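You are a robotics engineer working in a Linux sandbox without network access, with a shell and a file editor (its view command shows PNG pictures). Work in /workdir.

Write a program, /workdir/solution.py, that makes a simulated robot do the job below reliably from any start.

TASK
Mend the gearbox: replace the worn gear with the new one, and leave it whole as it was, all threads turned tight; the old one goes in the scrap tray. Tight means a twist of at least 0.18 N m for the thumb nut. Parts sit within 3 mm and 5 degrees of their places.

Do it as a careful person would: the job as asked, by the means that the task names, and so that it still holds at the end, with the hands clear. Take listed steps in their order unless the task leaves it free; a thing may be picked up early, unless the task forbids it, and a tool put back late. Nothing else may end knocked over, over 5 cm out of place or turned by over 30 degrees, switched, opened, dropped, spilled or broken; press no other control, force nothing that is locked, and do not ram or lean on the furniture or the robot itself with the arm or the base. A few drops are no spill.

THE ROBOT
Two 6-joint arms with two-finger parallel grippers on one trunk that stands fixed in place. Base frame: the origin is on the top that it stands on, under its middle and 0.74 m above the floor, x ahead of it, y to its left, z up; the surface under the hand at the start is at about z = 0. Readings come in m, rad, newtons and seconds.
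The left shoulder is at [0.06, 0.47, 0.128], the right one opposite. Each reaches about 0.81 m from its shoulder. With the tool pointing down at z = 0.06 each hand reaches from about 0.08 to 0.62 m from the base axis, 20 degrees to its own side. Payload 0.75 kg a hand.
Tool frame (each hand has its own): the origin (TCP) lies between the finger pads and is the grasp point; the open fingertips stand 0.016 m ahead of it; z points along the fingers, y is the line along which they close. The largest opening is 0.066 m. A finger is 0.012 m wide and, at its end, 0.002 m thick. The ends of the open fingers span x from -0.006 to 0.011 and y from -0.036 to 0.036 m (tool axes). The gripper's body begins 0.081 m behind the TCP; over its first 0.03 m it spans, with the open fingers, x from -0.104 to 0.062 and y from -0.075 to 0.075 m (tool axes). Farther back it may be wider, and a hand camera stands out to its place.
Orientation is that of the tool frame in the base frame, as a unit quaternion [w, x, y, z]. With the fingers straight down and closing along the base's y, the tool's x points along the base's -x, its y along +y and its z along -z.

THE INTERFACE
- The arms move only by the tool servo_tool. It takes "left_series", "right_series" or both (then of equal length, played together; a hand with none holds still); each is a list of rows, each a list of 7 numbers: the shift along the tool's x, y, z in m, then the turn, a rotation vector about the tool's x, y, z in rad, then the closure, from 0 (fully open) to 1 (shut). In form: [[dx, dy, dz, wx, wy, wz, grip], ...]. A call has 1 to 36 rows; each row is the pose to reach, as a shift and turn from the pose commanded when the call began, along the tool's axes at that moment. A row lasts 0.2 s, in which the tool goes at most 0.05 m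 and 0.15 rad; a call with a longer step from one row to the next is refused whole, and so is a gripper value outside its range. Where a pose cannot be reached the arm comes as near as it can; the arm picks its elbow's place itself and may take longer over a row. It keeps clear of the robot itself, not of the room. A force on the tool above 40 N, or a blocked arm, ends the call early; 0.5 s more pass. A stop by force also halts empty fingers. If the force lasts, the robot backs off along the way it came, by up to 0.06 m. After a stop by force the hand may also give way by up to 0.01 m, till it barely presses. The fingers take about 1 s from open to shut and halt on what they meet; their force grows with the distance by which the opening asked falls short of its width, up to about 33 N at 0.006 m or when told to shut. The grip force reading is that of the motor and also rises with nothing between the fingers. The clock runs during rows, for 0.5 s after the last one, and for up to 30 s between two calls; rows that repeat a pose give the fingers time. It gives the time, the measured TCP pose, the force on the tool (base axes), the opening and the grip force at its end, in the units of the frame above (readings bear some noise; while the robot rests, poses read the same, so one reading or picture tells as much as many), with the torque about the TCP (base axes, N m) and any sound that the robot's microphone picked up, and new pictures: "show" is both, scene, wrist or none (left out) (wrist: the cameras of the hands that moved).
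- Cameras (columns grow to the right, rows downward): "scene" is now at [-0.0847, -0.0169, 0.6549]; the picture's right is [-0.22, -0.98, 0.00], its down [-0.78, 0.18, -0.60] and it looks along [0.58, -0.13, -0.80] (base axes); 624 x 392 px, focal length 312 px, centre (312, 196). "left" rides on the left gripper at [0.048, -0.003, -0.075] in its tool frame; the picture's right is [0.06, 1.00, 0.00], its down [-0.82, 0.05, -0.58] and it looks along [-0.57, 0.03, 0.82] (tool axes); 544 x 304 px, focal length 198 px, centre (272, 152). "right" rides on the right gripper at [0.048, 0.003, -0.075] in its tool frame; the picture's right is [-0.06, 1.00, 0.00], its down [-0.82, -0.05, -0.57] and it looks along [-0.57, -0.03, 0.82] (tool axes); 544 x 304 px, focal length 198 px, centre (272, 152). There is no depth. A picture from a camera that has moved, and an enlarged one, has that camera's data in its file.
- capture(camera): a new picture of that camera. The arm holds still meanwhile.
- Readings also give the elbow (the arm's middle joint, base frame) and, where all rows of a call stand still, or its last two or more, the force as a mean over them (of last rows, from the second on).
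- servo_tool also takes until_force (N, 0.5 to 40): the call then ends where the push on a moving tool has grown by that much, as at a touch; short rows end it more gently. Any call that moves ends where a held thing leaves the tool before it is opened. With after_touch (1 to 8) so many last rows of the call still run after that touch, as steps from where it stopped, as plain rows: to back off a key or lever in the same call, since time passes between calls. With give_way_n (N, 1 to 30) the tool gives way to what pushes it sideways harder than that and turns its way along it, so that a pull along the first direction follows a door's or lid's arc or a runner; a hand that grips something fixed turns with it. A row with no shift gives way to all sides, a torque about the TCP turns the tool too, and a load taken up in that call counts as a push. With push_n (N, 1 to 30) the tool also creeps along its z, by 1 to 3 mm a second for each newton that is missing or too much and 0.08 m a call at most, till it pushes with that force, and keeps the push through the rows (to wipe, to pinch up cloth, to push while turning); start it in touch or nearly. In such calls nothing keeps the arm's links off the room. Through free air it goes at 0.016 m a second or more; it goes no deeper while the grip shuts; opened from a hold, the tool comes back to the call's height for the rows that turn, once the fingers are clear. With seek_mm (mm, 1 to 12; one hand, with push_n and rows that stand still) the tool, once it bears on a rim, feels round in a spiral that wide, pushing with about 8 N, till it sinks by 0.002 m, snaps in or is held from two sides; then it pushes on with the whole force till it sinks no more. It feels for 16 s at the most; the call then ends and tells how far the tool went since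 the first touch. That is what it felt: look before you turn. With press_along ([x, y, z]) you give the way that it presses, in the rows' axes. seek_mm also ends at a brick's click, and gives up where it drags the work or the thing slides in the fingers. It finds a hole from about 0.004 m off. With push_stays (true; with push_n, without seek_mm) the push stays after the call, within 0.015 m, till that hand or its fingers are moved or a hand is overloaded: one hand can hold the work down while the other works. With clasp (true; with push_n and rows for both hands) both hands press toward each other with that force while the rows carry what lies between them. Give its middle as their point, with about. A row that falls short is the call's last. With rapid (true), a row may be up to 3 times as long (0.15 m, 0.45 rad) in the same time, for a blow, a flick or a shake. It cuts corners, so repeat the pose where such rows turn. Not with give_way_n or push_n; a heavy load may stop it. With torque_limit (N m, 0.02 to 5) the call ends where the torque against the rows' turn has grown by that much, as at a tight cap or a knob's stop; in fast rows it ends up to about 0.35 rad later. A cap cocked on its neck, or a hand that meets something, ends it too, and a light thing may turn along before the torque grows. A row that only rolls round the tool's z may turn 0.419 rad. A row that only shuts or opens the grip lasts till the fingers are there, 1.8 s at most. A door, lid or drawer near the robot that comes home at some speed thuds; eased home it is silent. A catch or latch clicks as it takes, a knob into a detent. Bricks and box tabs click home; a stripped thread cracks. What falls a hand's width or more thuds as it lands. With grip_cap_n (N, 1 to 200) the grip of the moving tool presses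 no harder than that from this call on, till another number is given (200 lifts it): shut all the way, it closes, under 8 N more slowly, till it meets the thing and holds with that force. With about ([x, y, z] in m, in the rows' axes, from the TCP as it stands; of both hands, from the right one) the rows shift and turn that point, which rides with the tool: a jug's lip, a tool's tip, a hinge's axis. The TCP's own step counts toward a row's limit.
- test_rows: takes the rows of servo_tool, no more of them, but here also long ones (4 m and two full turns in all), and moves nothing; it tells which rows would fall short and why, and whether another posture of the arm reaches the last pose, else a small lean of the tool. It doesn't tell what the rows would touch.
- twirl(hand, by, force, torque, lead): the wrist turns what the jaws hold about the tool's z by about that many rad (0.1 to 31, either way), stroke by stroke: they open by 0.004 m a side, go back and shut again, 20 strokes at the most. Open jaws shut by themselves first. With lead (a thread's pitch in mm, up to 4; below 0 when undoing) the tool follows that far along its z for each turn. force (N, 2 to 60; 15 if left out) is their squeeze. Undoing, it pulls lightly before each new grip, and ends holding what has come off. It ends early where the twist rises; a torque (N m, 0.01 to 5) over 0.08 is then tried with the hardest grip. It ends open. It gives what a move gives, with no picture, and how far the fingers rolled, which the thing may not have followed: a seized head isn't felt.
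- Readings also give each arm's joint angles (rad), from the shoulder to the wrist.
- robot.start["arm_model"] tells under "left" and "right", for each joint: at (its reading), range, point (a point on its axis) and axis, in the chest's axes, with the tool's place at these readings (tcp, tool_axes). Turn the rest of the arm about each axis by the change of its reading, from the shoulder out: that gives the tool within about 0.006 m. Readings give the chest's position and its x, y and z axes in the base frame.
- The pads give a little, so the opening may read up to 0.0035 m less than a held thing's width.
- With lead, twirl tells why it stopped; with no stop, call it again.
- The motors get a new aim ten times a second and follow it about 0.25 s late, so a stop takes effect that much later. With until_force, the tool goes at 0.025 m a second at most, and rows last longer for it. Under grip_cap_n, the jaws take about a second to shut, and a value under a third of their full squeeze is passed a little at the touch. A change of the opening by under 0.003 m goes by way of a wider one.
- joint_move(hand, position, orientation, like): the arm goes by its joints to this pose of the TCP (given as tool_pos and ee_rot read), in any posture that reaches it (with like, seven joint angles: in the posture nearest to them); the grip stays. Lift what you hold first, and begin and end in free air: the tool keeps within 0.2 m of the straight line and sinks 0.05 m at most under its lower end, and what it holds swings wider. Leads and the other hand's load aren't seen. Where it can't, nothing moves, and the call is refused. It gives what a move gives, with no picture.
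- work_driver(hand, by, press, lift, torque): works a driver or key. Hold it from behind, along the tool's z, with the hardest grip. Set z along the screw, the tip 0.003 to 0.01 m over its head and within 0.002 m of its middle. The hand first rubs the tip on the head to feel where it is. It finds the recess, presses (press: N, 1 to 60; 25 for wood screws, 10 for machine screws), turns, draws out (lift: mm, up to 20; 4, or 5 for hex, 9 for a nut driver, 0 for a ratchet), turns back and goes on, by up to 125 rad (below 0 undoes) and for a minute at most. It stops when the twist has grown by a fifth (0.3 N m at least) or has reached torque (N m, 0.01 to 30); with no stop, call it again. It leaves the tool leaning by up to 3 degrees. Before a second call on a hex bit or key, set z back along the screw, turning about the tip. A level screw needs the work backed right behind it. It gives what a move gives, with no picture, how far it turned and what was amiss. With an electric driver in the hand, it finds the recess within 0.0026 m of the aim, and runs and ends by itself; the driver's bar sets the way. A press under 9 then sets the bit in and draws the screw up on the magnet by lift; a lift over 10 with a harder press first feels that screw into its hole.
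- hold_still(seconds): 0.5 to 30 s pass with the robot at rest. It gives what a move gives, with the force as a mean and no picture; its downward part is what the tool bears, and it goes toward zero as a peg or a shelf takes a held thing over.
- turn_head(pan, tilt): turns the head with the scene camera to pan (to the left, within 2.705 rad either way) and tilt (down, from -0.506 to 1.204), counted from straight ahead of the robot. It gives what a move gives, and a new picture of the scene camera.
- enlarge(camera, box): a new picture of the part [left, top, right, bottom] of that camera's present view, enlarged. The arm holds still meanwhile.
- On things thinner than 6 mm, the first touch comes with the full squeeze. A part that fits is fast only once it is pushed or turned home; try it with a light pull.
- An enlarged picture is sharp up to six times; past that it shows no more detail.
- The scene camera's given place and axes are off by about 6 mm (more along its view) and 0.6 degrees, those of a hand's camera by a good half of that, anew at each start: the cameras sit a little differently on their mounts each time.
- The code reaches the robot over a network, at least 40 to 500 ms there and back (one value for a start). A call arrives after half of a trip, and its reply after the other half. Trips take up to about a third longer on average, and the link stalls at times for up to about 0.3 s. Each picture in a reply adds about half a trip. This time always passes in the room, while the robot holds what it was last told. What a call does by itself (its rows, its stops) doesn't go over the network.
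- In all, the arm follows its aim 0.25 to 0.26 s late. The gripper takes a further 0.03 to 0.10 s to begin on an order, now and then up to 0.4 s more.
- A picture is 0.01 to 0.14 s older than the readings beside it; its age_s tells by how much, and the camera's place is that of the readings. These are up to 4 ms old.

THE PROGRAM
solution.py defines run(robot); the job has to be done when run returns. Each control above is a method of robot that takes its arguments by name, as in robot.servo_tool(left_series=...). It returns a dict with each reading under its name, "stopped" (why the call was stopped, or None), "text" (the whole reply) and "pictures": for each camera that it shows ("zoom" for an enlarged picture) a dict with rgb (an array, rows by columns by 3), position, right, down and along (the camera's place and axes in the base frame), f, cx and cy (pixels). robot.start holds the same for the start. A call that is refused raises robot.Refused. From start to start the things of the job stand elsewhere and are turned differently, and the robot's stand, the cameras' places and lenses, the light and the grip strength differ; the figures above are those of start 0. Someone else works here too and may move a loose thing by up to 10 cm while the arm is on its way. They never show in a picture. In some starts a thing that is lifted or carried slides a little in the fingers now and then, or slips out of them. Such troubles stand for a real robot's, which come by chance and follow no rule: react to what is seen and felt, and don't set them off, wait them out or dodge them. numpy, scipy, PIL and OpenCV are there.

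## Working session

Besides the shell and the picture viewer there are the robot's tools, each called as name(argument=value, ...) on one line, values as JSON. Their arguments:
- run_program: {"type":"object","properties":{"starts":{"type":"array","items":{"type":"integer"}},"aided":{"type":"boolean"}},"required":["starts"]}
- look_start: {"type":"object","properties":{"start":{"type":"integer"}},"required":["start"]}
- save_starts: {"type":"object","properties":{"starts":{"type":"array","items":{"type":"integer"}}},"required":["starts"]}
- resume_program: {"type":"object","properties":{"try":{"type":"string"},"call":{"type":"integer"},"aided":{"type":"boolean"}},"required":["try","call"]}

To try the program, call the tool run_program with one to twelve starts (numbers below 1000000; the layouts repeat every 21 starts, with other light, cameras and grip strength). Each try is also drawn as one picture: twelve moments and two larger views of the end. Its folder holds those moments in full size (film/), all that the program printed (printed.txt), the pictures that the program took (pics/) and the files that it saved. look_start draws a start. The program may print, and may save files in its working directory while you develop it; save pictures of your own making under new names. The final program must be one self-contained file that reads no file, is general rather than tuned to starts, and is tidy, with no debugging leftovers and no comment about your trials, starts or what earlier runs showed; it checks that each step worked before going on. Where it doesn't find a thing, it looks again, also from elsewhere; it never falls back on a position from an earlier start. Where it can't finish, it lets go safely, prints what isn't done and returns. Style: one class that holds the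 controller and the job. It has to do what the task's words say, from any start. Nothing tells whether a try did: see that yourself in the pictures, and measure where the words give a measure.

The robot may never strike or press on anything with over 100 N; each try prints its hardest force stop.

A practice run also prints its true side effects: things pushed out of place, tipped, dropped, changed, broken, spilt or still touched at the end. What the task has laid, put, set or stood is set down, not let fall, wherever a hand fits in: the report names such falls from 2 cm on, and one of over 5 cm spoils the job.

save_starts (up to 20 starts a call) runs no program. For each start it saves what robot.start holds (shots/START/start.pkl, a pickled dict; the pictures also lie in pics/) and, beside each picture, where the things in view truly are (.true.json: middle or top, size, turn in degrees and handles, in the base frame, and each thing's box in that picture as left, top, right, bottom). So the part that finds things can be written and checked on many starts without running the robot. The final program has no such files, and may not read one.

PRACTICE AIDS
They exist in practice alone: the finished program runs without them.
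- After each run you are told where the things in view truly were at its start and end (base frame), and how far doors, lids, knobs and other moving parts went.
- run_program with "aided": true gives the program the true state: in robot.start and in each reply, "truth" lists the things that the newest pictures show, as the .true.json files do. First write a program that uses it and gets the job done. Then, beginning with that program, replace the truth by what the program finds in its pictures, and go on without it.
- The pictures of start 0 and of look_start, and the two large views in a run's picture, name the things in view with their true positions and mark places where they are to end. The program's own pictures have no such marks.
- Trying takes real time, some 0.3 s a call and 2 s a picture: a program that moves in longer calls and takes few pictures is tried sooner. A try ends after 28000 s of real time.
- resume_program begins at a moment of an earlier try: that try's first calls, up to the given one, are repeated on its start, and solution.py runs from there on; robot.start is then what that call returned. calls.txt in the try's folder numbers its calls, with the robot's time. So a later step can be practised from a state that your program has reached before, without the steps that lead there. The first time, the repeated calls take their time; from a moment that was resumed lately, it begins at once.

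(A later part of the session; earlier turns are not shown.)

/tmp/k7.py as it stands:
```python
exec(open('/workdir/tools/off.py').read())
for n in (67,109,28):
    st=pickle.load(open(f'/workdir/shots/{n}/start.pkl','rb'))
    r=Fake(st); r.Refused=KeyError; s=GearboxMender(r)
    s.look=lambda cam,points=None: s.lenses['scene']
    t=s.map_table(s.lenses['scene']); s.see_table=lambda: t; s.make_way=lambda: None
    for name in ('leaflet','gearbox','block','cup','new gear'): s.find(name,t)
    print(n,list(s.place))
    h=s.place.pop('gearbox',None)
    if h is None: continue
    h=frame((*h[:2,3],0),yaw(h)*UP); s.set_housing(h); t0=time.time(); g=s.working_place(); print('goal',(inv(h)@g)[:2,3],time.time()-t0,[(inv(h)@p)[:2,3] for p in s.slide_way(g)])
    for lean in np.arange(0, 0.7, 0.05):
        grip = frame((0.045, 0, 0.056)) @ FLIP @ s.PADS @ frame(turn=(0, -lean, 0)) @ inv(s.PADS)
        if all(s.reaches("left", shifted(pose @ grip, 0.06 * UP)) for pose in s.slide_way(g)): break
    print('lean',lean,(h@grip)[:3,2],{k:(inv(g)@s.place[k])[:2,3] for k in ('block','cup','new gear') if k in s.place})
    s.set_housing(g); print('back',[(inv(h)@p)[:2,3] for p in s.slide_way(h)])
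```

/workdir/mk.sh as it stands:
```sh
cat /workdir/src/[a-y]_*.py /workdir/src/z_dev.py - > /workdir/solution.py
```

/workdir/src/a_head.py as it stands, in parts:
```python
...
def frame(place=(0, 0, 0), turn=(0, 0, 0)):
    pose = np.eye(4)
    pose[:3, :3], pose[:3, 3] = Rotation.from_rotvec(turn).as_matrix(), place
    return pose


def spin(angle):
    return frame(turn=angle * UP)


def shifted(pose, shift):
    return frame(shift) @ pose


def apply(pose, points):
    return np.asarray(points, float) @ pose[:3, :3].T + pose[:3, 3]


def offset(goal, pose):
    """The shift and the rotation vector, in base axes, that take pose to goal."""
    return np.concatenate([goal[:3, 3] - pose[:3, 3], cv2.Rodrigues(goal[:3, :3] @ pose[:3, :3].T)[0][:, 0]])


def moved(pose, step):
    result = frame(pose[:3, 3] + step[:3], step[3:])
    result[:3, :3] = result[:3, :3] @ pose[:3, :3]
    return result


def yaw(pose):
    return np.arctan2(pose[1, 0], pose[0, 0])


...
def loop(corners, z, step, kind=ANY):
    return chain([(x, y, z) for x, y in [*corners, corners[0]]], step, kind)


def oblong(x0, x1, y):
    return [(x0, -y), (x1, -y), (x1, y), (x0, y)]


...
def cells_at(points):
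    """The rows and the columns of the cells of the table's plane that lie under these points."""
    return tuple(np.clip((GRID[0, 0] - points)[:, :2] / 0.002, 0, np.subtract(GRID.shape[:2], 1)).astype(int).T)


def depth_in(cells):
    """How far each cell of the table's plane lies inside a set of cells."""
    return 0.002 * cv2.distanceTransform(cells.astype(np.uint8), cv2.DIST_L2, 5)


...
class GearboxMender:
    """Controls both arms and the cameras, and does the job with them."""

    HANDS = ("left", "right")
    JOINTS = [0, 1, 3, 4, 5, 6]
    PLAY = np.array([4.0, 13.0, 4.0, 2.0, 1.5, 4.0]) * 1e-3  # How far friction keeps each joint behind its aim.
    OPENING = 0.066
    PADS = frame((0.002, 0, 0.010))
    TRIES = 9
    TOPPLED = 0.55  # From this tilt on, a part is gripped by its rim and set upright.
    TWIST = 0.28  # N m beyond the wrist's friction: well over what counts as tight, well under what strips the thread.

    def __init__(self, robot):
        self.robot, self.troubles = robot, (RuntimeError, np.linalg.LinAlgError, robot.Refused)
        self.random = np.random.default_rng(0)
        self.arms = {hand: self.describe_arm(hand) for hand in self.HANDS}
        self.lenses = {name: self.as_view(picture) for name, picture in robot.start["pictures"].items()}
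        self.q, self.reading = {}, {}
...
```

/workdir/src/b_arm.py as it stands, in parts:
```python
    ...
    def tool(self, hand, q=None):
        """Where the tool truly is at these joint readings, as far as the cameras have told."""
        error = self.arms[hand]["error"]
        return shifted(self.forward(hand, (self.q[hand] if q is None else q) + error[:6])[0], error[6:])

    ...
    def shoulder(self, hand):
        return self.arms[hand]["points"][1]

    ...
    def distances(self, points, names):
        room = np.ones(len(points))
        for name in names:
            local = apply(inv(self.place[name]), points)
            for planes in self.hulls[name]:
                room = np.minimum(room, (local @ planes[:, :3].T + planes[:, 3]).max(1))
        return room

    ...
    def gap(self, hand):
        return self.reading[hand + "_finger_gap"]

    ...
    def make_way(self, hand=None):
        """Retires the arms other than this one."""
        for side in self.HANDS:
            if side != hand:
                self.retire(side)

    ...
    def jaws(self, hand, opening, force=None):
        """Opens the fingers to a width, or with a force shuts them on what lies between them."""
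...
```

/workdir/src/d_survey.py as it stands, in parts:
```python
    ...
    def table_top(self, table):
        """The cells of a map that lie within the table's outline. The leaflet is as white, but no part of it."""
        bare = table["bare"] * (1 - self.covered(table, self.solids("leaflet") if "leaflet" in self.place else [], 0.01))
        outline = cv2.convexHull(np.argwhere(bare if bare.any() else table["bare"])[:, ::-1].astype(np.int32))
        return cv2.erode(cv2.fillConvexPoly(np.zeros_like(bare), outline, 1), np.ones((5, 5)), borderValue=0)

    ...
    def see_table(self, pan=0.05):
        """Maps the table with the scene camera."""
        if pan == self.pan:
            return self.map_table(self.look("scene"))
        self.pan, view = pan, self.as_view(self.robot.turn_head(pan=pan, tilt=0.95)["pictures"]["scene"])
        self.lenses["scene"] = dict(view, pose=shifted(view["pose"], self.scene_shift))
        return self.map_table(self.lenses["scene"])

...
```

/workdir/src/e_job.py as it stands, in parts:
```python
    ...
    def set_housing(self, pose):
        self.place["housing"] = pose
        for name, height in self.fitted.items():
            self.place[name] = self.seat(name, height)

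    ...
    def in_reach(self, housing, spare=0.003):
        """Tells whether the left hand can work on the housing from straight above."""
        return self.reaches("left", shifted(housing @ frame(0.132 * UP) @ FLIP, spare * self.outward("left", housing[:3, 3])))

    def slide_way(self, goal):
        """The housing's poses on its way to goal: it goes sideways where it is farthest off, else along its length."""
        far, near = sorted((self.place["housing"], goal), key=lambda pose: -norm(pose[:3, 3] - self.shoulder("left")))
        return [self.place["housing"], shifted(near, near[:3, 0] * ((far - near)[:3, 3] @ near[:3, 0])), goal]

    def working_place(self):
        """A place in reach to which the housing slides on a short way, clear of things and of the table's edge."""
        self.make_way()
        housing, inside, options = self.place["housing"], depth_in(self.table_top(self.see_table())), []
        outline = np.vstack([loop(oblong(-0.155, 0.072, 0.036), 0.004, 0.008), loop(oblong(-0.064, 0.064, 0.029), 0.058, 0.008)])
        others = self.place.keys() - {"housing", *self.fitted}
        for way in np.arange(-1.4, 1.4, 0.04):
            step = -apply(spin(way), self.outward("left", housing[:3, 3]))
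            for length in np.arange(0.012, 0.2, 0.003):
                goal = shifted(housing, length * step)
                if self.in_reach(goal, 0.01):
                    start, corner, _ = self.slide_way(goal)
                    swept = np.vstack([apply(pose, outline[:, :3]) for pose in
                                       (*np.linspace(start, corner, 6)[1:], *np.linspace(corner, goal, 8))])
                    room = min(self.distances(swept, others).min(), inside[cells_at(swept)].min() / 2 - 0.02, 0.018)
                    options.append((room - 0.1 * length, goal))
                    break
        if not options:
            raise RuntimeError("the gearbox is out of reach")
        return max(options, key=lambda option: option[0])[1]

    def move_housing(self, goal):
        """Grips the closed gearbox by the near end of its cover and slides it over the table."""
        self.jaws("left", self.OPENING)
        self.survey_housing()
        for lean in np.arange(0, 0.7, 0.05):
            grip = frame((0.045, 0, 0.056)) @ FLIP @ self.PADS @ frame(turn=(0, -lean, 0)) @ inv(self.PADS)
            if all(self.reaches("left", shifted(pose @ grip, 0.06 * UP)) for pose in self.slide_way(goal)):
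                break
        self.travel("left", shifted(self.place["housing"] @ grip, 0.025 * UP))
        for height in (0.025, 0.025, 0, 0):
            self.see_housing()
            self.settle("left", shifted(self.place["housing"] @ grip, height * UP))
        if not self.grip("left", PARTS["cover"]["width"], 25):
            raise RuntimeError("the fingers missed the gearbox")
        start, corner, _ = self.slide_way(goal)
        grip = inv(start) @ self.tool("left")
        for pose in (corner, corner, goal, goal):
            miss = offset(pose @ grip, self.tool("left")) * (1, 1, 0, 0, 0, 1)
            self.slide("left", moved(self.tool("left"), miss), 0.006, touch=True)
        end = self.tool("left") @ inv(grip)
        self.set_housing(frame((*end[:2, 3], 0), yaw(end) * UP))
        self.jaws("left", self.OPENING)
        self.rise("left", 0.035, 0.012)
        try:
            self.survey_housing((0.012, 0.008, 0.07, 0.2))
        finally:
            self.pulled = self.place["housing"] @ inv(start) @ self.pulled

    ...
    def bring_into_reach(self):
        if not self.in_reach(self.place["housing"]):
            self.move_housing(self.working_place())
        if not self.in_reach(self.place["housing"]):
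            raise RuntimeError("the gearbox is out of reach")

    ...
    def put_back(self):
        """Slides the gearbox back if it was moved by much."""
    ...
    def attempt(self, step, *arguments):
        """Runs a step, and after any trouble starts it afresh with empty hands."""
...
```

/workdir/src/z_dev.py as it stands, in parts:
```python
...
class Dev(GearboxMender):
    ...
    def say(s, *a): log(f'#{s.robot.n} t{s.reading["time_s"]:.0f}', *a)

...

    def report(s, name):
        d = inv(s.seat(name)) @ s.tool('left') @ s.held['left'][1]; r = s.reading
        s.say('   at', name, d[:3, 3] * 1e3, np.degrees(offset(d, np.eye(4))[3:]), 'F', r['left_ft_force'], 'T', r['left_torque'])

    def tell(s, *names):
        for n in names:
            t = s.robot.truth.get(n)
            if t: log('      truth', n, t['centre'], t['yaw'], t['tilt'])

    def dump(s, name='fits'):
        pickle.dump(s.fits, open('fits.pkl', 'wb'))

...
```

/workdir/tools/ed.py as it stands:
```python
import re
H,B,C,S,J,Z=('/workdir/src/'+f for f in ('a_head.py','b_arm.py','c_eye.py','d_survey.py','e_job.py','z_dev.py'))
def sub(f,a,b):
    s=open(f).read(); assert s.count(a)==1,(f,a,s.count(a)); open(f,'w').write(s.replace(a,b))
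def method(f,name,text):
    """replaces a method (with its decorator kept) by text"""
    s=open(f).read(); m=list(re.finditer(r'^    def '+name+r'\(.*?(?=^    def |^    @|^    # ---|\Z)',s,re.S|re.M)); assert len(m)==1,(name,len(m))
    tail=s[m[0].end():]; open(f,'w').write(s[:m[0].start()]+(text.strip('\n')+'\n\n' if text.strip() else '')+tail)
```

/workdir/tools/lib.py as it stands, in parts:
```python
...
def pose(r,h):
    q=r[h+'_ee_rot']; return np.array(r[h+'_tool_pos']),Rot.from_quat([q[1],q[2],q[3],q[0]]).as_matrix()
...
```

run_program(starts=[67,109], aided=true)

```text
start 67: the program ran to its end; ended at 440 s after 287 calls; force stops 1, the hardest at 40 N; side effects: drive base was pushed out of place; picture: runs/039_start67/film.png
truly, at the start (base frame, m): gear middle [0.341, 0.113, 0.02], turned -165.0 degrees; gear cover middle [0.424, -0.057, 0.035], turned 135.0 degrees; thumb nut middle [0.424, -0.057, 0.066], turned 135.0 degrees; scrap tray top [0.593, -0.263, 0.004], turned 159.0 degrees; paper cup middle [0.315, -0.145, 0.056], turned 120.0 degrees; leaflet middle [0.262, -0.38, 0.133], turned 138.0 degrees; drive housing middle [0.454, -0.086, 0.036], turned 135.0 degrees; scrap tray middle [0.593, -0.263, 0.014], turned 159.0 degrees
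truly, at the end (base frame, m): gear middle [0.341, 0.113, 0.02], turned -165.0 degrees; gear cover middle [0.351, -0.039, 0.035], turned 107.0 degrees; thumb nut middle [0.351, -0.039, 0.066], turned 107.0 degrees; scrap tray top [0.593, -0.263, 0.004], turned 159.0 degrees; leaflet middle [0.262, -0.38, 0.133], turned 138.0 degrees; paper cup middle [0.3, -0.15, 0.056], turned 119.0 degrees; scrap tray middle [0.593, -0.263, 0.014], turned 159.0 degrees
Trying again, as the gearbox is out of reach.
Trying again, as the gearbox is out of reach.
Trying again, as the gearbox is out of reach.
Trying again, as the gearbox is out of reach.
Trying again, as the gearbox is out of reach.
Trying again, as the gearbox is out of reach.
Trying again, as the gearbox is out of reach.
Trying again, as the gearbox is out of reach.
Stopped, as the gearbox is out of reach. Not done: undoing the thumb nut, taking out the thumb nut, taking out the cover, taking out the double gear, taking out the worn gear, putting in the new gear, putting in the double gear, putting in the cover, putting in the thumb nut, tightening the thumb nut, putting the gearbox back, scrapping the worn gear.

start 109: the program ran to its end; ended at 411 s after 244 calls; force stops 1, the hardest at 40 N; side effects: drive base was pushed out of place; used cup was pushed out of place; picture: runs/039_start109/film.png
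truly, at the start (base frame, m): gear middle [0.341, 0.113, 0.02], turned -165.0 degrees; gear cover middle [0.424, -0.057, 0.035], turned 135.0 degrees; thumb nut middle [0.424, -0.057, 0.066], turned 135.0 degrees; scrap tray top [0.593, -0.263, 0.004], turned 159.0 degrees; paper cup middle [0.315, -0.145, 0.056], turned 120.0 degrees; leaflet middle [0.257, -0.383, 0.133], turned 137.0 degrees; drive housing middle [0.454, -0.086, 0.036], turned 135.0 degrees; scrap tray middle [0.593, -0.263, 0.014], turned 159.0 degrees
truly, at the end (base frame, m): gear middle [0.341, 0.113, 0.02], turned -165.0 degrees; gear cover middle [0.314, -0.046, 0.035], turned 99.0 degrees; thumb nut middle [0.314, -0.047, 0.066], turned 99.0 degrees; scrap tray top [0.593, -0.263, 0.004], turned 159.0 degrees; leaflet middle [0.257, -0.383, 0.133], turned 137.0 degrees; paper cup middle [0.263, -0.156, 0.056], turned 128.0 degrees; scrap tray middle [0.593, -0.263, 0.014], turned 159.0 degrees; drive housing middle [0.32, -0.088, 0.036], turned 99.0 degrees
Trying again, as the gearbox is out of reach.
Trying again, as the gearbox is out of reach.
Trying again, as the gearbox is out of reach.
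Trying again, as the gearbox is out of reach.
Trying again, as the gearbox is out of reach.
Trying again, as the gearbox is out of reach.
Trying again, as the gearbox is out of reach.
Trying again, as the gearbox is out of reach.
Stopped, as the gearbox is out of reach. Not done: undoing the thumb nut, taking out the thumb nut, taking out the cover, taking out the double gear, taking out the worn gear, putting in the new gear, putting in the double gear, putting in the cover, putting in the thumb nut, tightening the thumb nut, putting the gearbox back, scrapping the worn gear.
```

```bash
cd /workdir && grep -v "truth\|identify" runs/039_start67/log.txt | cut -c1-170 | sed -n 1,60p
```

```text
#0 t0 STEP survey
#1 t1    route left 126 top 240 to [389.9 408.9 240. ]
#3 t7    route right 126 top 340 to [ 389.9 -408.9  340. ]
#6 t12    fit  [1.32 0.65 3.66] [-0.08  0.11  0.12] 0.71
#6 t12    fit  [1.34 0.65 3.67] [-0.08  0.11  0.12] 0.71
#6 t12    fit  [1.33 0.65 3.67] [-0.08  0.11  0.12] 0.71
#13 t12    route left 25 top 240 to [401.42 -33.4  105.19]
#15 t34    fit housing [9.67 2.04 2.54] [ 3.06 -0.37  0.74] 0.91
#15 t34 STEP unscrew
#15 t34    route left 30 top 240 to [389.9 408.9 240. ]
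#18 t42    route left 26 top 243 to [394.41 -26.58 105.91]
#20 t49    fit housing [ 0.45 -0.48  0.16] [0.47 0.12 0.02] 0.84
#20 t49    route left 1000 top 88 to [390.7  -22.4   81.78]
#22 t50    fit housing [-0.73  0.28  0.18] [ 0.01  0.01 -0.06] 0.88
#26 t55    settle 4 [-0.55  0.04 -1.24] [ 0.54 -0.1  -0.21]
#27 t55    fit housing [ 0.25  0.07 -0.28] [0.01 0.02 0.05] 0.88
#27 t55    settle 0 [-0.29 -0.06 -0.94] [ 0.56 -0.1  -0.26]
#28 t55    fit housing [ 0.   -0.03 -0.16] [0.01 0.01 0.01] 0.88
#36 t65    settle 8 [ 0.91 -1.99 -1.19] [-0.98 -0.39 -0.18]
#37 t65    fit housing [-0.65  0.02  0.52] [ 0.01  0.03 -0.11] 0.81
#40 t69    settle 3 [-0.31  0.12  0.18] [-0.29 -0.29 -0.1 ]
#48 t90    route left 1000 top 105 to [323.5    0.07 105.  ]
#50 t91    fit housing [-11.36   7.25   0.67] [-0.   -0.14 -5.63] 0.9
#50 t91 TROUBLE RuntimeError('the gearbox is out of reach')
#50 t91 RECOVER
#50 t91 STEP unscrew
#50 t91    route left 27 top 240 to [389.9 408.9 240. ]
#53 t99    route left 26 top 241 to [330.01 -10.06 105.56]
#55 t105    fit housing [-0.04  0.01 -0.25] [-0.06 -0.04  0.02] 0.87
#55 t105    route left 1000 top 94 to [326.6  -6.5  81.3]
#57 t107    fit housing [-0.17 -0.1   0.19] [ 0.   -0.01  0.08] 0.87
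#61 t112    settle 4 [-0.58  0.41 -1.84] [0.24 0.19 0.11]
#62 t112    fit housing [-0.17  0.44 -0.26] [ 0.    0.01 -0.09] 0.86
#64 t114    settle 2 [-0.32  0.16  0.72] [ 0.1   0.14 -0.15]
#65 t114    fit housing [ 0.17 -0.23  0.29] [-0. -0. -0.] 0.86
#72 t123    settle 7 [-0.34  0.36  0.31] [-0.18  0.16  0.09]
#73 t123    fit housing [0.38 0.32 0.04] [ 0.01  0.01 -0.  ] 0.82
#73 t123    settle 0 [0.15 0.28 0.28] [-0.17  0.16  0.1 ]
#81 t137    route left 1000 top 105 to [318.84  -4.38 105.  ]
#83 t138    fit housing [-8.91  6.8   0.29] [ 0.16 -0.21 -6.19] 0.9
#83 t138 TROUBLE RuntimeError('the gearbox is out of reach')
#83 t138 RECOVER
#83 t138 STEP unscrew
#83 t138    route left 28 top 240 to [389.9 408.9 240. ]
#86 t146    route left 25 top 239 to [323.74 -12.48 105.3 ]
#88 t152    fit housing [0.49 0.11 0.12] [ 0.02  0.01 -0.08] 0.88
#88 t152    route left 1000 top 96 to [320.37  -8.16  81.4 ]
#90 t154    fit housing [-0.71  0.03  0.28] [0.   0.01 0.08] 0.87
#94 t159    settle 4 [ 0.17 -0.38  0.84] [ 0.18  0.14 -0.09]
#95 t159    fit housing [ 0.63 -0.08  0.08] [0.   0.01 0.03] 0.82
#98 t163    settle 3 [ 0.34  0.5  -1.49] [ 0.55  0.09 -0.14]
#99 t163    fit housing [-1.04  0.17  0.36] [-0.    0.   -0.04] 0.87
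#104 t170    settle 5 [ 0.33 -0.36 -1.16] [-0.34 -0.34  0.06]
#105 t170    fit housing [ 0.58 -0.05 -0.33] [ 0.    0.02 -0.03] 0.84
#106 t171    settle 1 [ 0.25  0.25 -0.8 ] [ 0.04 -0.12 -0.05]
   #110 STOP stopped in row 10 (left hand): the force on the tool passed its limit at 40 N (the readings are from after the stop); the commanded pose is now the me
#114 t184    route left 1000 top 105 to [319.13 -10.24 105.  ]
#116 t186    fit housing [-0.3   7.62  0.33] [ 0.01 -0.24 -6.59] 0.9
#116 t186 TROUBLE RuntimeError('the gearbox is out of reach')
#116 t186 RECOVER
```

View /workdir/runs/039_start67/film.png

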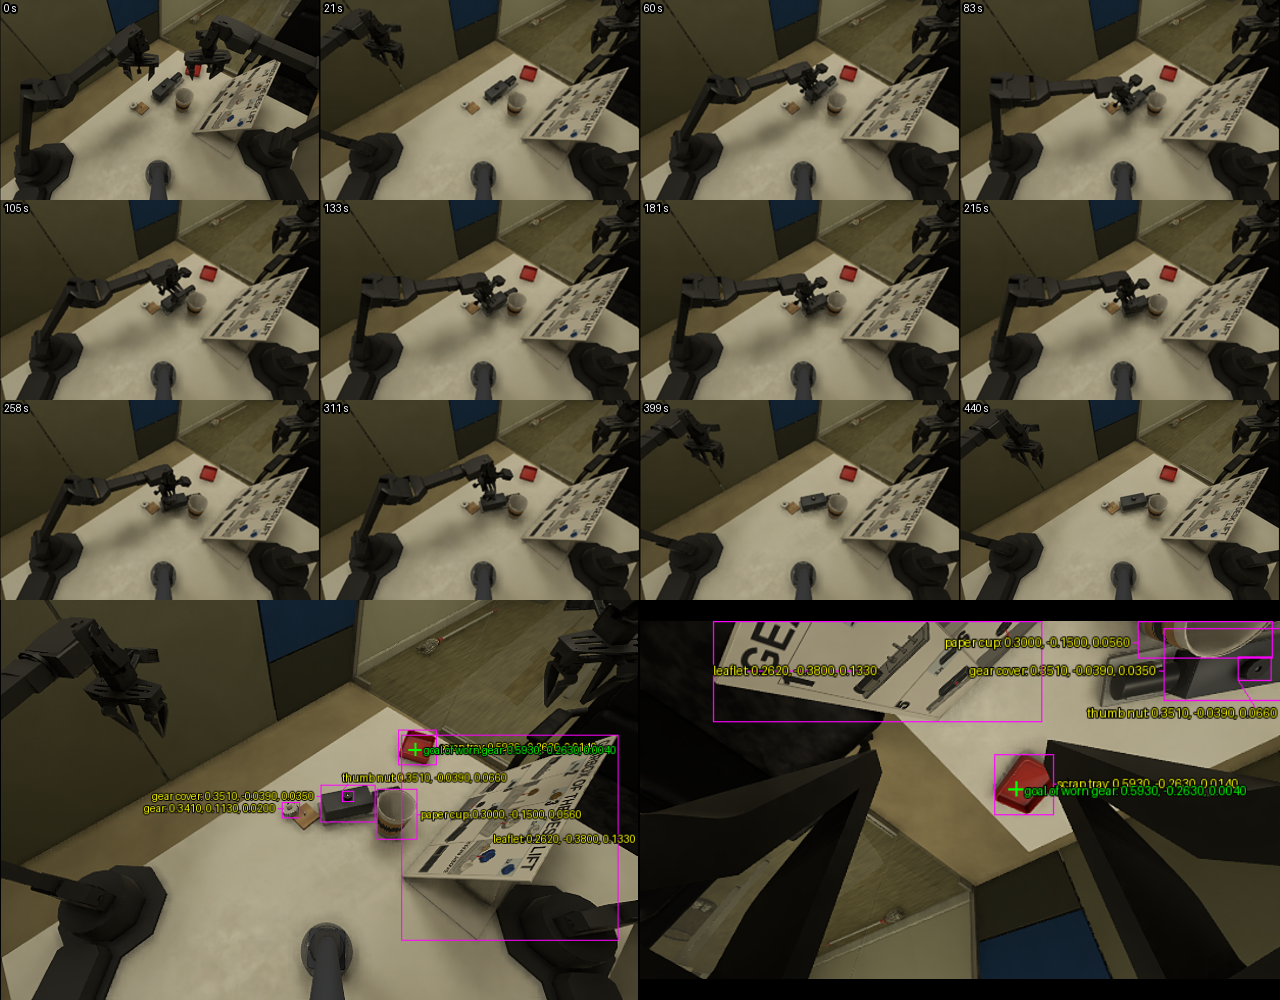

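```bash
cd /workdir && python3 - <<'EOF'
exec(open('/workdir/tools/ed.py').read())
method(J,'slide_way','''
    def slide_way(self, goal):
        """The housing's poses on its way to goal: it swivels where it is farthest off, and else goes along its length."""
        far, near = sorted((self.place["housing"], goal), key=lambda pose: -norm(pose[:3, 3] - self.shoulder("left")))
        along = (inv(self.SWIVEL) @ inv(near) @ far @ self.SWIVEL)[0, 3]
        return [self.place["housing"], near @ frame((along, 0, 0)), goal]
''')
method(J,'working_place','''
    def working_place(self):
        """A place in reach to which the housing slides on a short way, clear of things and of the table's edge."""
        self.make_way()
        inside, options = depth_in(self.table_top(self.see_table())), []
        outline = np.vstack([loop(oblong(-0.155, 0.072, 0.036), 0.004, 0.008),
                             loop(oblong(-0.064, 0.064, 0.029), 0.058, 0.008)])[:, :3]
        for turn in np.arange(-0.8, 0.81, 0.04):
            turned = self.place["housing"] @ self.SWIVEL @ spin(turn) @ inv(self.SWIVEL)
            for length in sorted(np.arange(-0.2, 0.2, 0.003), key=abs):
                goal = turned @ frame((length, 0, 0))
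                if self.in_reach(goal, 0.008):
                    swept = np.vstack([apply(pose, outline) for pose in np.linspace(turned, goal, 8)])
                    room = self.distances(swept, self.place.keys() - {"housing", *self.fitted}).min()
                    room = min(room, inside[cells_at(swept)].min() / 2 - 0.02, 0.025)
                    options.append((room - 0.1 * abs(length) - 0.01 * abs(turn), goal))
                    break
        room, goal = max(options, key=lambda option: option[0], default=(-1, None))
        if room < -0.022:
            raise RuntimeError("there is no room to slide the gearbox into reach")
        return goal

    def drag(self, goal):
        """Takes the loaded left hand to goal over the table, aiming past it by as much as the soft arm falls short."""
        aim = self.tool("left")
        for _ in range(3):
            miss = offset(goal, self.tool("left")) * (1, 1, 0, 0, 0, 1)
            if norm(miss * (1, 1, 0, 0, 0, 0.1)) < 0.003:
                break
            aim = moved(aim, miss)
            if norm((aim - goal)[:2, 3]) > 0.03 or not self.slide("left", aim, 0.006, touch=True):
                break
''')
sub(J,'''        for pose in (corner, corner, goal, goal):
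            miss = offset(pose @ grip, self.tool("left")) * (1, 1, 0, 0, 0, 1)
            self.slide("left", moved(self.tool("left"), miss), 0.006, touch=True)
''','''        for pose in (corner, goal):
            self.drag(pose @ grip)
''')
sub(H,'''    TRIES = 9
''','''    SWIVEL = frame((-0.08, 0, 0))  # The point about which the housing turns when its free end is moved aside.
    TRIES = 9
''')
sub(Z,'''    def report(s, name):''','''    def drag(s, goal):
        s.dragging = goal; super().drag(goal); s.dragging = None

    def slide(s, hand, goal, *a, **k):
        r = super().slide(hand, goal, *a, **k); g = s.__dict__.get('dragging')
        if g is not None:
            d = offset(inv(g) @ s.tool(hand), frame()); s.say('   dragged', d[:3] * 1e3, np.degrees(d[3:]), 'aim', (inv(g) @ goal)[:3, 3] * 1e3, 'F', s.reading['left_ft_force'], s.reading['left_torque'], s.gap(hand))
        return r

    def working_place(s):
        g = super().working_place(); d = inv(s.place['housing']) @ g
        s.say('   working_place', d[:2, 3] * 1e3, np.degrees(yaw(d)), {k: (inv(g) @ s.place[k])[:2, 3] * 1e3 for k in ('block', 'cup') if k in s.place}); return g

    def report(s, name):''')
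s=open('/tmp/k7.py').read().replace("(inv(h)@g)[:2,3],time","(inv(h)@g)[:2,3],np.degrees(yaw(inv(h)@g)),time"); open('/tmp/k7.py','w').write(s)
EOF
python3 /tmp/k7.py; cat > tools/pull.txt <<'EOF'


def run(robot):
    s = Dev(robot)
    try:
        s.attempt(s.survey); s.patience = 9
        s.bring_into_reach(); s.tell('drive housing', 'gear cover', 'paper cup'); s.say('in reach', s.place['housing'][:3, 3])
        s.put_back(); s.make_way(); s.tell('drive housing', 'gear cover', 'paper cup')
    finally: s.dump()
EOF
sh mk.sh < tools/pull.txt
```

```text
67 ['trunk', 'leaflet', 'gearbox', 'block', 'cup', 'new gear']
goal [0.1079 0.0794] 22.918311805232985 0.2869865894317627 [array([0., 0.]), array([-0.0063,  0.0312]), array([0.1079, 0.0794])]
lean 0.30000000000000004 [ 0.2087 -0.2092 -0.9553] {'block': array([ 0.0085, -0.1081]), 'cup': array([-0.0655,  0.0883]), 'new gear': array([ 0.0158, -0.1428])}
back [array([0.1079, 0.0794]), array([-0.0063,  0.0312]), array([0., 0.])]
109 ['trunk', 'leaflet', 'gearbox', 'block', 'cup', 'new gear']
goal [0.0861 0.0406] 13.750987083139812 0.288454532623291 [array([0., 0.]), array([-0.0023,  0.019 ]), array([0.0861, 0.0406])]
lean 0.15000000000000002 [ 0.1047 -0.1066 -0.9888] {'block': array([ 0.0558, -0.08  ]), 'cup': array([-0.0502,  0.1123]), 'new gear': array([-0.255 , -0.0653])}
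back [array([0.0861, 0.0406]), array([-0.0023,  0.019 ]), array([0., 0.])]
28 ['trunk', 'leaflet', 'gearbox', 'block', 'cup', 'new gear']
goal [0.028 0.   ] 3.47163838401977e-14 0.2588043212890625 [array([-0.,  0.]), array([0., 0.]), array([0.028, 0.   ])]
lean 0.0 [ 0.  0. -1.] {'block': array([ 0.1287, -0.0235]), 'cup': array([-0.0155,  0.1355]), 'new gear': array([0.1834, 0.0461])}
back [array([0.028, 0.   ]), array([0., 0.]), array([-0.,  0.])]
```

```bash
cd /workdir && python3 - <<'EOF'
exec(open('/workdir/tools/ed.py').read())
sub(J,'''                    room = min(room, inside[cells_at(swept)].min() / 2 - 0.02, 0.025)
                    options.append((room - 0.1 * abs(length) - 0.01 * abs(turn), goal))
                    break
        room, goal = max(options, key=lambda option: option[0], default=(-1, None))
        if room < -0.022:
            raise RuntimeError("there is no room to slide the gearbox into reach")
        return goal
''','''                    brink = max(0, 0.12 - inside[cells_at(goal[:3, 3:].T)][0])
                    if room > 0 and inside[cells_at(swept)].mean() > 0.03:
                        options.append((min(room, 0.025) - 0.1 * abs(length) - 0.01 * abs(turn) - 0.3 * brink, goal))
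                    break
        if not options:
            raise RuntimeError("there is no room to slide the gearbox into reach")
        return max(options, key=lambda option: option[0])[1]
''')
EOF
python3 /tmp/k7.py; sh mk.sh < tools/pull.txt
```

```text
67 ['trunk', 'leaflet', 'gearbox', 'block', 'cup', 'new gear']
goal [0.1079 0.0794] 22.918311805232985 0.30951786041259766 [array([0., 0.]), array([-0.0063,  0.0312]), array([0.1079, 0.0794])]
lean 0.30000000000000004 [ 0.2087 -0.2092 -0.9553] {'block': array([ 0.0085, -0.1081]), 'cup': array([-0.0655,  0.0883]), 'new gear': array([ 0.0158, -0.1428])}
back [array([0.1079, 0.0794]), array([-0.0063,  0.0312]), array([0., 0.])]
109 ['trunk', 'leaflet', 'gearbox', 'block', 'cup', 'new gear']
goal [0.0861 0.0406] 13.750987083139812 0.29683923721313477 [array([0., 0.]), array([-0.0023,  0.019 ]), array([0.0861, 0.0406])]
lean 0.15000000000000002 [ 0.1047 -0.1066 -0.9888] {'block': array([ 0.0558, -0.08  ]), 'cup': array([-0.0502,  0.1123]), 'new gear': array([-0.255 , -0.0653])}
back [array([0.0861, 0.0406]), array([-0.0023,  0.019 ]), array([0., 0.])]
28 ['trunk', 'leaflet', 'gearbox', 'block', 'cup', 'new gear']
goal [0.028 0.   ] 3.47163838401977e-14 0.2761547565460205 [array([-0.,  0.]), array([0., 0.]), array([0.028, 0.   ])]
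lean 0.0 [ 0.  0. -1.] {'block': array([ 0.1287, -0.0235]), 'cup': array([-0.0155,  0.1355]), 'new gear': array([0.1834, 0.0461])}
back [array([0.028, 0.   ]), array([0., 0.]), array([-0.,  0.])]
```

run_program(starts=[67,109,28], aided=true)

```text
start 67: the program ran to its end; ended at 125 s after 70 calls; force stops 0; side effects: none; picture: runs/040_start67/film.png
truly, at the start (base frame, m): gear middle [0.341, 0.113, 0.02], turned -165.0 degrees; gear cover middle [0.424, -0.057, 0.035], turned 135.0 degrees; thumb nut middle [0.424, -0.057, 0.066], turned 135.0 degrees; scrap tray top [0.593, -0.263, 0.004], turned 159.0 degrees; paper cup middle [0.315, -0.145, 0.056], turned 120.0 degrees; leaflet middle [0.262, -0.38, 0.133], turned 138.0 degrees; drive housing middle [0.454, -0.086, 0.036], turned 135.0 degrees; scrap tray middle [0.593, -0.263, 0.014], turned 159.0 degrees
truly, at the end (base frame, m): gear middle [0.341, 0.113, 0.02], turned -165.0 degrees; gear cover middle [0.41, -0.059, 0.035], turned 137.0 degrees; thumb nut middle [0.41, -0.059, 0.066], turned 137.0 degrees; scrap tray top [0.593, -0.263, 0.004], turned 159.0 degrees; leaflet middle [0.262, -0.38, 0.133], turned 138.0 degrees; paper cup middle [0.323, -0.156, 0.056], turned 103.0 degrees; scrap tray middle [0.593, -0.263, 0.014], turned 159.0 degrees

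start 109: the program ran to its end; ended at 134 s after 69 calls; force stops 0; side effects: none; picture: runs/040_start109/film.png
truly, at the start (base frame, m): gear middle [0.341, 0.113, 0.02], turned -165.0 degrees; gear cover middle [0.424, -0.057, 0.035], turned 135.0 degrees; thumb nut middle [0.424, -0.057, 0.066], turned 135.0 degrees; scrap tray top [0.593, -0.263, 0.004], turned 159.0 degrees; paper cup middle [0.315, -0.145, 0.056], turned 120.0 degrees; leaflet middle [0.257, -0.383, 0.133], turned 137.0 degrees; drive housing middle [0.454, -0.086, 0.036], turned 135.0 degrees; scrap tray middle [0.593, -0.263, 0.014], turned 159.0 degrees
truly, at the end (base frame, m): gear middle [0.341, 0.113, 0.02], turned -165.0 degrees; gear cover middle [0.406, -0.062, 0.035], turned 136.0 degrees; thumb nut middle [0.406, -0.062, 0.066], turned 136.0 degrees; scrap tray top [0.593, -0.263, 0.004], turned 159.0 degrees; leaflet middle [0.257, -0.383, 0.133], turned 137.0 degrees; paper cup middle [0.32, -0.168, 0.056], turned 103.0 degrees; scrap tray middle [0.593, -0.263, 0.014], turned 159.0 degrees

start 28: the program ran to its end; ended at 79 s after 55 calls; force stops 0; side effects: none; picture: runs/040_start28/film.png
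truly, at the start (base frame, m): gear middle [0.203, 0.096, 0.013], turned 57.0 degrees; gear cover middle [0.389, -0.021, 0.035], turned 135.0 degrees; thumb nut middle [0.389, -0.021, 0.066], turned 135.0 degrees; scrap tray top [0.452, -0.248, 0.004], turned 147.0 degrees; paper cup middle [0.279, -0.11, 0.056], turned 120.0 degrees; leaflet middle [0.162, -0.226, 0.133], turned 135.0 degrees; scrap tray middle [0.452, -0.248, 0.014], turned 147.0 degrees; drive housing middle [0.418, -0.051, 0.036], turned 135.0 degrees
truly, at the end (base frame, m): gear middle [0.203, 0.096, 0.013], turned 57.0 degrees; gear cover middle [0.387, -0.019, 0.035], turned 135.0 degrees; thumb nut middle [0.387, -0.019, 0.066], turned 135.0 degrees; scrap tray top [0.452, -0.248, 0.004], turned 147.0 degrees; scrap tray middle [0.452, -0.248, 0.014], turned 147.0 degrees; leaflet middle [0.162, -0.226, 0.133], turned 135.0 degrees; paper cup middle [0.279, -0.11, 0.056], turned 120.0 degrees
```

```bash
cd /workdir; for s in 67 109 28; do echo == $s; grep -E "dragged|working_place|in reach|STOP|TROUBLE|truth (drive|gear cover|paper)" runs/040_start$s/log.txt | cut -c1-190; done
```

```text
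== 67
      truth drive housing [0.454, -0.086, 0.036] 135.0 0
      truth gear cover [0.424, -0.057, 0.035] 135.0 0
      truth paper cup [0.315, -0.145, 0.056] 120.0 0
#17 t41    working_place [99.69 67.64] 20.626480624709686 {'block': array([  27.43, -102.86]), 'cup': array([-55.04,  95.51])}
#37 t68    dragged [ 0.39  0.16 -3.46] [-0.25 -0.33  1.47] aim [-0.84 -0.01 -3.3 ] F [-1.2, 6.3, 1.4] [-0.15, 0.1, -0.85] 0.0575
#38 t75    dragged [-15.76  12.72   1.01] [-1.32 -1.19 -1.7 ] aim [-0.8  -0.01 -3.16] F [7.5, -6.4, -2.9] [-0.32, -0.11, 0.09] 0.0574
#39 t78    dragged [-6.84  9.5  -1.37] [-1.45 -1.17 -1.19] aim [ 14.25 -12.73  -6.97] F [8.4, -2.4, -2.4] [-0.28, -0.13, 0.44] 0.0574
      truth drive housing [0.353, -0.045, 0.036] 156.0 0
      truth gear cover [0.315, -0.028, 0.035] 156.0 0
      truth paper cup [0.313, -0.148, 0.056] 121.0 0
#44 t83 in reach [ 0.31 -0.03  0.  ]
#62 t106    dragged [ 24.77 -21.71  -4.73] [0.48 1.96 1.74] aim [ 0.02 -0.    0.09] F [-14.2, 13.4, 6.7] [-0.04, 0.04, 0.1] 0.0574
#63 t111    dragged [  9.11 -17.44   1.52] [ 0.93  3.01 -0.02] aim [ 0.46 -0.    2.18] F [-6.0, 0.3, 5.0] [0.18, -0.15, 0.42] 0.0579
#64 t113    dragged [  5.7  -12.51   2.72] [1.35 4.1  1.75] aim [-7.97 17.44  3.96] F [-12.8, 5.8, 5.0] [0.21, 0.09, 0.31] 0.0577
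      truth drive housing [0.441, -0.087, 0.036] 137.0 0
      truth gear cover [0.41, -0.059, 0.035] 137.0 0
      truth paper cup [0.323, -0.156, 0.056] 103.0 0
== 109
      truth drive housing [0.454, -0.086, 0.036] 135.0 0
      truth gear cover [0.424, -0.057, 0.035] 135.0 0
      truth paper cup [0.315, -0.145, 0.056] 120.0 0
#17 t44    working_place [99.69 67.64] 20.62648062470969 {'block': array([  29.55, -103.03]), 'cup': array([-50.54,  97.42])}
#33 t68    dragged [ 2.64 -3.26 -0.08] [-0.11  0.12  1.67] aim [0.08 0.   0.31] F [-2.7, 6.7, 0.3] [-0.05, 0.12, -0.71] 0.0576
#34 t70    dragged [ 2.66 -4.28 -0.31] [-0.28  0.12  1.19] aim [-2.42  3.27  0.93] F [0.0, -3.8, 0.3] [0.41, 0.02, -0.88] 0.0576
#35 t71    dragged [ 2.73 -4.67 -0.25] [-0.26 -0.14  0.73] aim [-4.99  7.56  1.57] F [1.3, -7.2, -0.2] [0.29, -0.06, -1.06] 0.0576
#36 t78    dragged [-14.56  10.9    3.61] [-1.2  -1.57 -1.38] aim [0.1 0.  0.4] F [7.6, -7.3, 0.6] [0.05, 0.01, 0.07] 0.0576
#37 t80    dragged [-6.38  8.59  1.59] [-1.3  -1.31 -1.02] aim [ 14.64 -10.89  -3.28] F [8.5, -3.5, -0.2] [-0.22, -0.16, 0.3] 0.0576
#38 t83    dragged [-1.73  4.48  0.06] [-1.46 -1.28 -0.55] aim [ 21.02 -19.49  -4.86] F [7.1, 1.7, -0.9] [-0.17, 0.03, 0.59] 0.0573
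      truth drive housing [0.348, -0.049, 0.036] 156.0 0
      truth gear cover [0.31, -0.033, 0.035] 156.0 0
      truth paper cup [0.311, -0.154, 0.056] 121.0 0
#43 t89 in reach [ 0.31 -0.03  0.  ]
#61 t114    dragged [ 23.21 -22.84  -3.59] [0.79 1.89 2.09] aim [0.   0.   0.01] F [-13.4, 13.2, 5.5] [-0.03, -0.04, 0.27] 0.0575
#62 t119    dragged [  6.71 -21.94  -0.05] [1.66 3.17 0.75] aim [0.16 0.01 0.73] F [-4.3, -2.2, 3.8] [0.37, -0.19, 0.53] 0.0582
#63 t122    dragged [  5.12 -17.45   0.75] [1.96 3.67 1.92] aim [-6.28 21.95  1.96] F [-14.8, 8.7, 4.8] [0.24, -0.23, 0.15] 0.0582
      truth drive housing [0.435, -0.091, 0.036] 136.0 0
      truth gear cover [0.406, -0.062, 0.035] 136.0 0
      truth paper cup [0.32, -0.168, 0.056] 103.0 0
== 28
      truth drive housing [0.418, -0.051, 0.036] 135.0 0
      truth gear cover [0.389, -0.021, 0.035] 135.0 0
      truth paper cup [0.279, -0.11, 0.056] 120.0 0
#17 t35    working_place [28.  0.] 3.951917931087644e-14 {'block': array([137.98,   0.68]), 'cup': array([-22.08, 144.9 ])}
#29 t50    dragged [-4.25  1.57 -0.43] [-0.14 -0.87  0.36] aim [-0.   -0.   -0.31] F [7.3, -8.6, -3.4] [-0.04, 0.26, -0.16] 0.0575
#30 t51    dragged [ 0.47  1.38 -0.67] [-0.15 -0.87  0.11] aim [ 4.25 -1.57 -0.33] F [6.8, -8.7, -2.9] [-0.05, -0.15, -0.15] 0.0575
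      truth drive housing [0.401, -0.028, 0.036] 135.0 0
      truth gear cover [0.372, 0.002, 0.035] 135.0 0
      truth paper cup [0.279, -0.11, 0.056] 120.0 0
#35 t56 in reach [ 0.37 -0.    0.  ]
#48 t67    dragged [ 7.91 -0.89  0.3 ] [ 0.07  1.74 -0.  ] aim [0.   0.   0.02] F [-9.7, 12.5, 4.7] [-0.09, -0.07, 0.11] 0.0575
#49 t69    dragged [ 0.78 -1.25  0.31] [-0.14  2.1   0.25] aim [-7.91  0.89  0.03] F [-10.1, 14.1, 4.8] [0.17, 0.05, 0.17] 0.0575
      truth drive housing [0.416, -0.048, 0.036] 135.0 0
      truth gear cover [0.387, -0.019, 0.035] 135.0 0
      truth paper cup [0.279, -0.11, 0.056] 120.0 0
```

```bash
cd /workdir && python3 - <<'EOF'
exec(open('/workdir/tools/ed.py').read())
method(J,'drag','''
    def drag(self, goal):
        """Takes the loaded left hand over the table to goal in short steps, aiming past each by as much as the soft arm lags."""
        start, lead = self.tool("left"), np.zeros(3)
        way = offset(goal, start) * (1, 1, 0, 0, 0, 1)
        for share in [*np.linspace(0, 1, int(norm(way[:2]) / 0.015) + 2)[1:], 1, 1]:
            if norm(offset(goal, self.tool("left")) * (1, 1, 0, 0, 0, 0.1)) < 0.004:
                return
            step = moved(start, share * way)
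            if not self.slide("left", shifted(step, lead), 0.01, touch=True):
                return
            lead += (step - self.tool("left"))[:3, 3] * (0.8, 0.8, 0)
            lead *= min(1, 0.045 / (norm(lead) + 1e-9))
''')
EOF
cat > tools/r49.txt <<'EOF'


def run(robot):
    s = Dev(robot, '/workdir/runs/037_start49/state_put_incover.pkl')
    s.troubles = (RuntimeError, np.linalg.LinAlgError, robot.Refused)
    for a in s.arms.values(): a['lag'] = np.zeros(6)
    s.pan = None; s.TRIES = 4
    try:
        s.jaws('left', 0.066)
        s.lost['thumb nut'] = np.array([0.25, 0.11, 0.1]); s.place.pop('thumb nut')
        s.set_housing(shifted(s.place['housing'], (-0.006, 0.014, 0)))
        s.attempt(s.put_in, 'thumb nut')
    finally: s.dump()
EOF
sh mk.sh < tools/r49.txt
```

```text
(no output)
```

resume_program(try="035_start49", call=316, aided=true)

```text
start 49: the program crashed; ended at 890 s after 112 calls; force stops 3, the hardest at 46 N; side effects: drive cover is still touched; picture: runs/041_start49/film.png
truly, at the start (base frame, m): gear middle [0.203, 0.096, 0.013], turned 57.0 degrees; gear cover middle [0.389, -0.021, 0.035], turned 135.0 degrees; thumb nut middle [0.389, -0.021, 0.066], turned 135.0 degrees; scrap tray top [0.452, -0.247, 0.004], turned 148.0 degrees; scrap tray middle [0.452, -0.247, 0.014], turned 148.0 degrees; paper cup middle [0.279, -0.11, 0.056], turned 120.0 degrees; drive housing middle [0.418, -0.051, 0.036], turned 135.0 degrees; leaflet middle [0.168, -0.224, 0.133], turned 137.0 degrees
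truly, at the end (base frame, m): gear cover middle [0.376, 0.003, 0.035], turned 133.0 degrees; thumb nut middle [0.38, -0.018, 0.071], turned -18.0 degrees; worn gear middle [0.132, 0.006, 0.013], turned 111.0 degrees; scrap tray top [0.452, -0.247, 0.004], turned 148.0 degrees; drive housing middle [0.405, -0.027, 0.036], turned 133.0 degrees; paper cup middle [0.279, -0.11, 0.056], turned 120.0 degrees; scrap tray middle [0.452, -0.247, 0.014], turned 148.0 degrees; leaflet middle [0.168, -0.224, 0.133], turned 137.0 degrees
Trying again, as the thumb nut is not where it was.
Trying again, as the left hand has met something.
Trying again, as the left hand has met something.
Traceback (most recent call last):
  File "solution.py", line 1914, in run
    s.attempt(s.put_in, 'thumb nut')
    ~~~~~~~~~^^^^^^^^^^^^^^^^^^^^^^^
  File "solution.py", line 1902, in attempt
    r = super().attempt(logged, *a); s.keep(step.__name__ + ''.join(map(str, a[:1])).replace(' ', '')); return r
  File "solution.py", line 1670, in attempt
    return step(*arguments)
  File "solution.py", line 1897, in logged
    try: return step(*a)
                ~~~~^^^^
  File "solution.py", line 1614, in put_in
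    self.fetch("left", name, -0.5)
    ~~~~~~~~~~^^^^^^^^^^^^^^^^^^^^
  File "solution.py", line 1600, in fetch
    self.pick(hand, name)
    ~~~~~~~~~^^^^^^^^^^^^
  File "solution.py", line 1184, in pick
    self.settle(hand, self.place[name] @ grasp @ frame(-back * UP))
    ~~~~~~~~~~~^^^^^^^^^^^^^^^^^^^^^^^^^^^^^^^^^^^^^^^^^^^^^^^^^^^^
  File "solution.py", line 1760, in settle
    n = s.robot.n; super().settle(hand, goal, point, *a, **k); p = s.tool(hand)
                   ~~~~~~~~~~~~~~^^^^^^^^^^^^^^^^^^^^^^^^^^^^
  File "solution.py", line 528, in settle
    raise RuntimeError(f"the {hand} hand has met something")
RuntimeError: the left hand has met something
```

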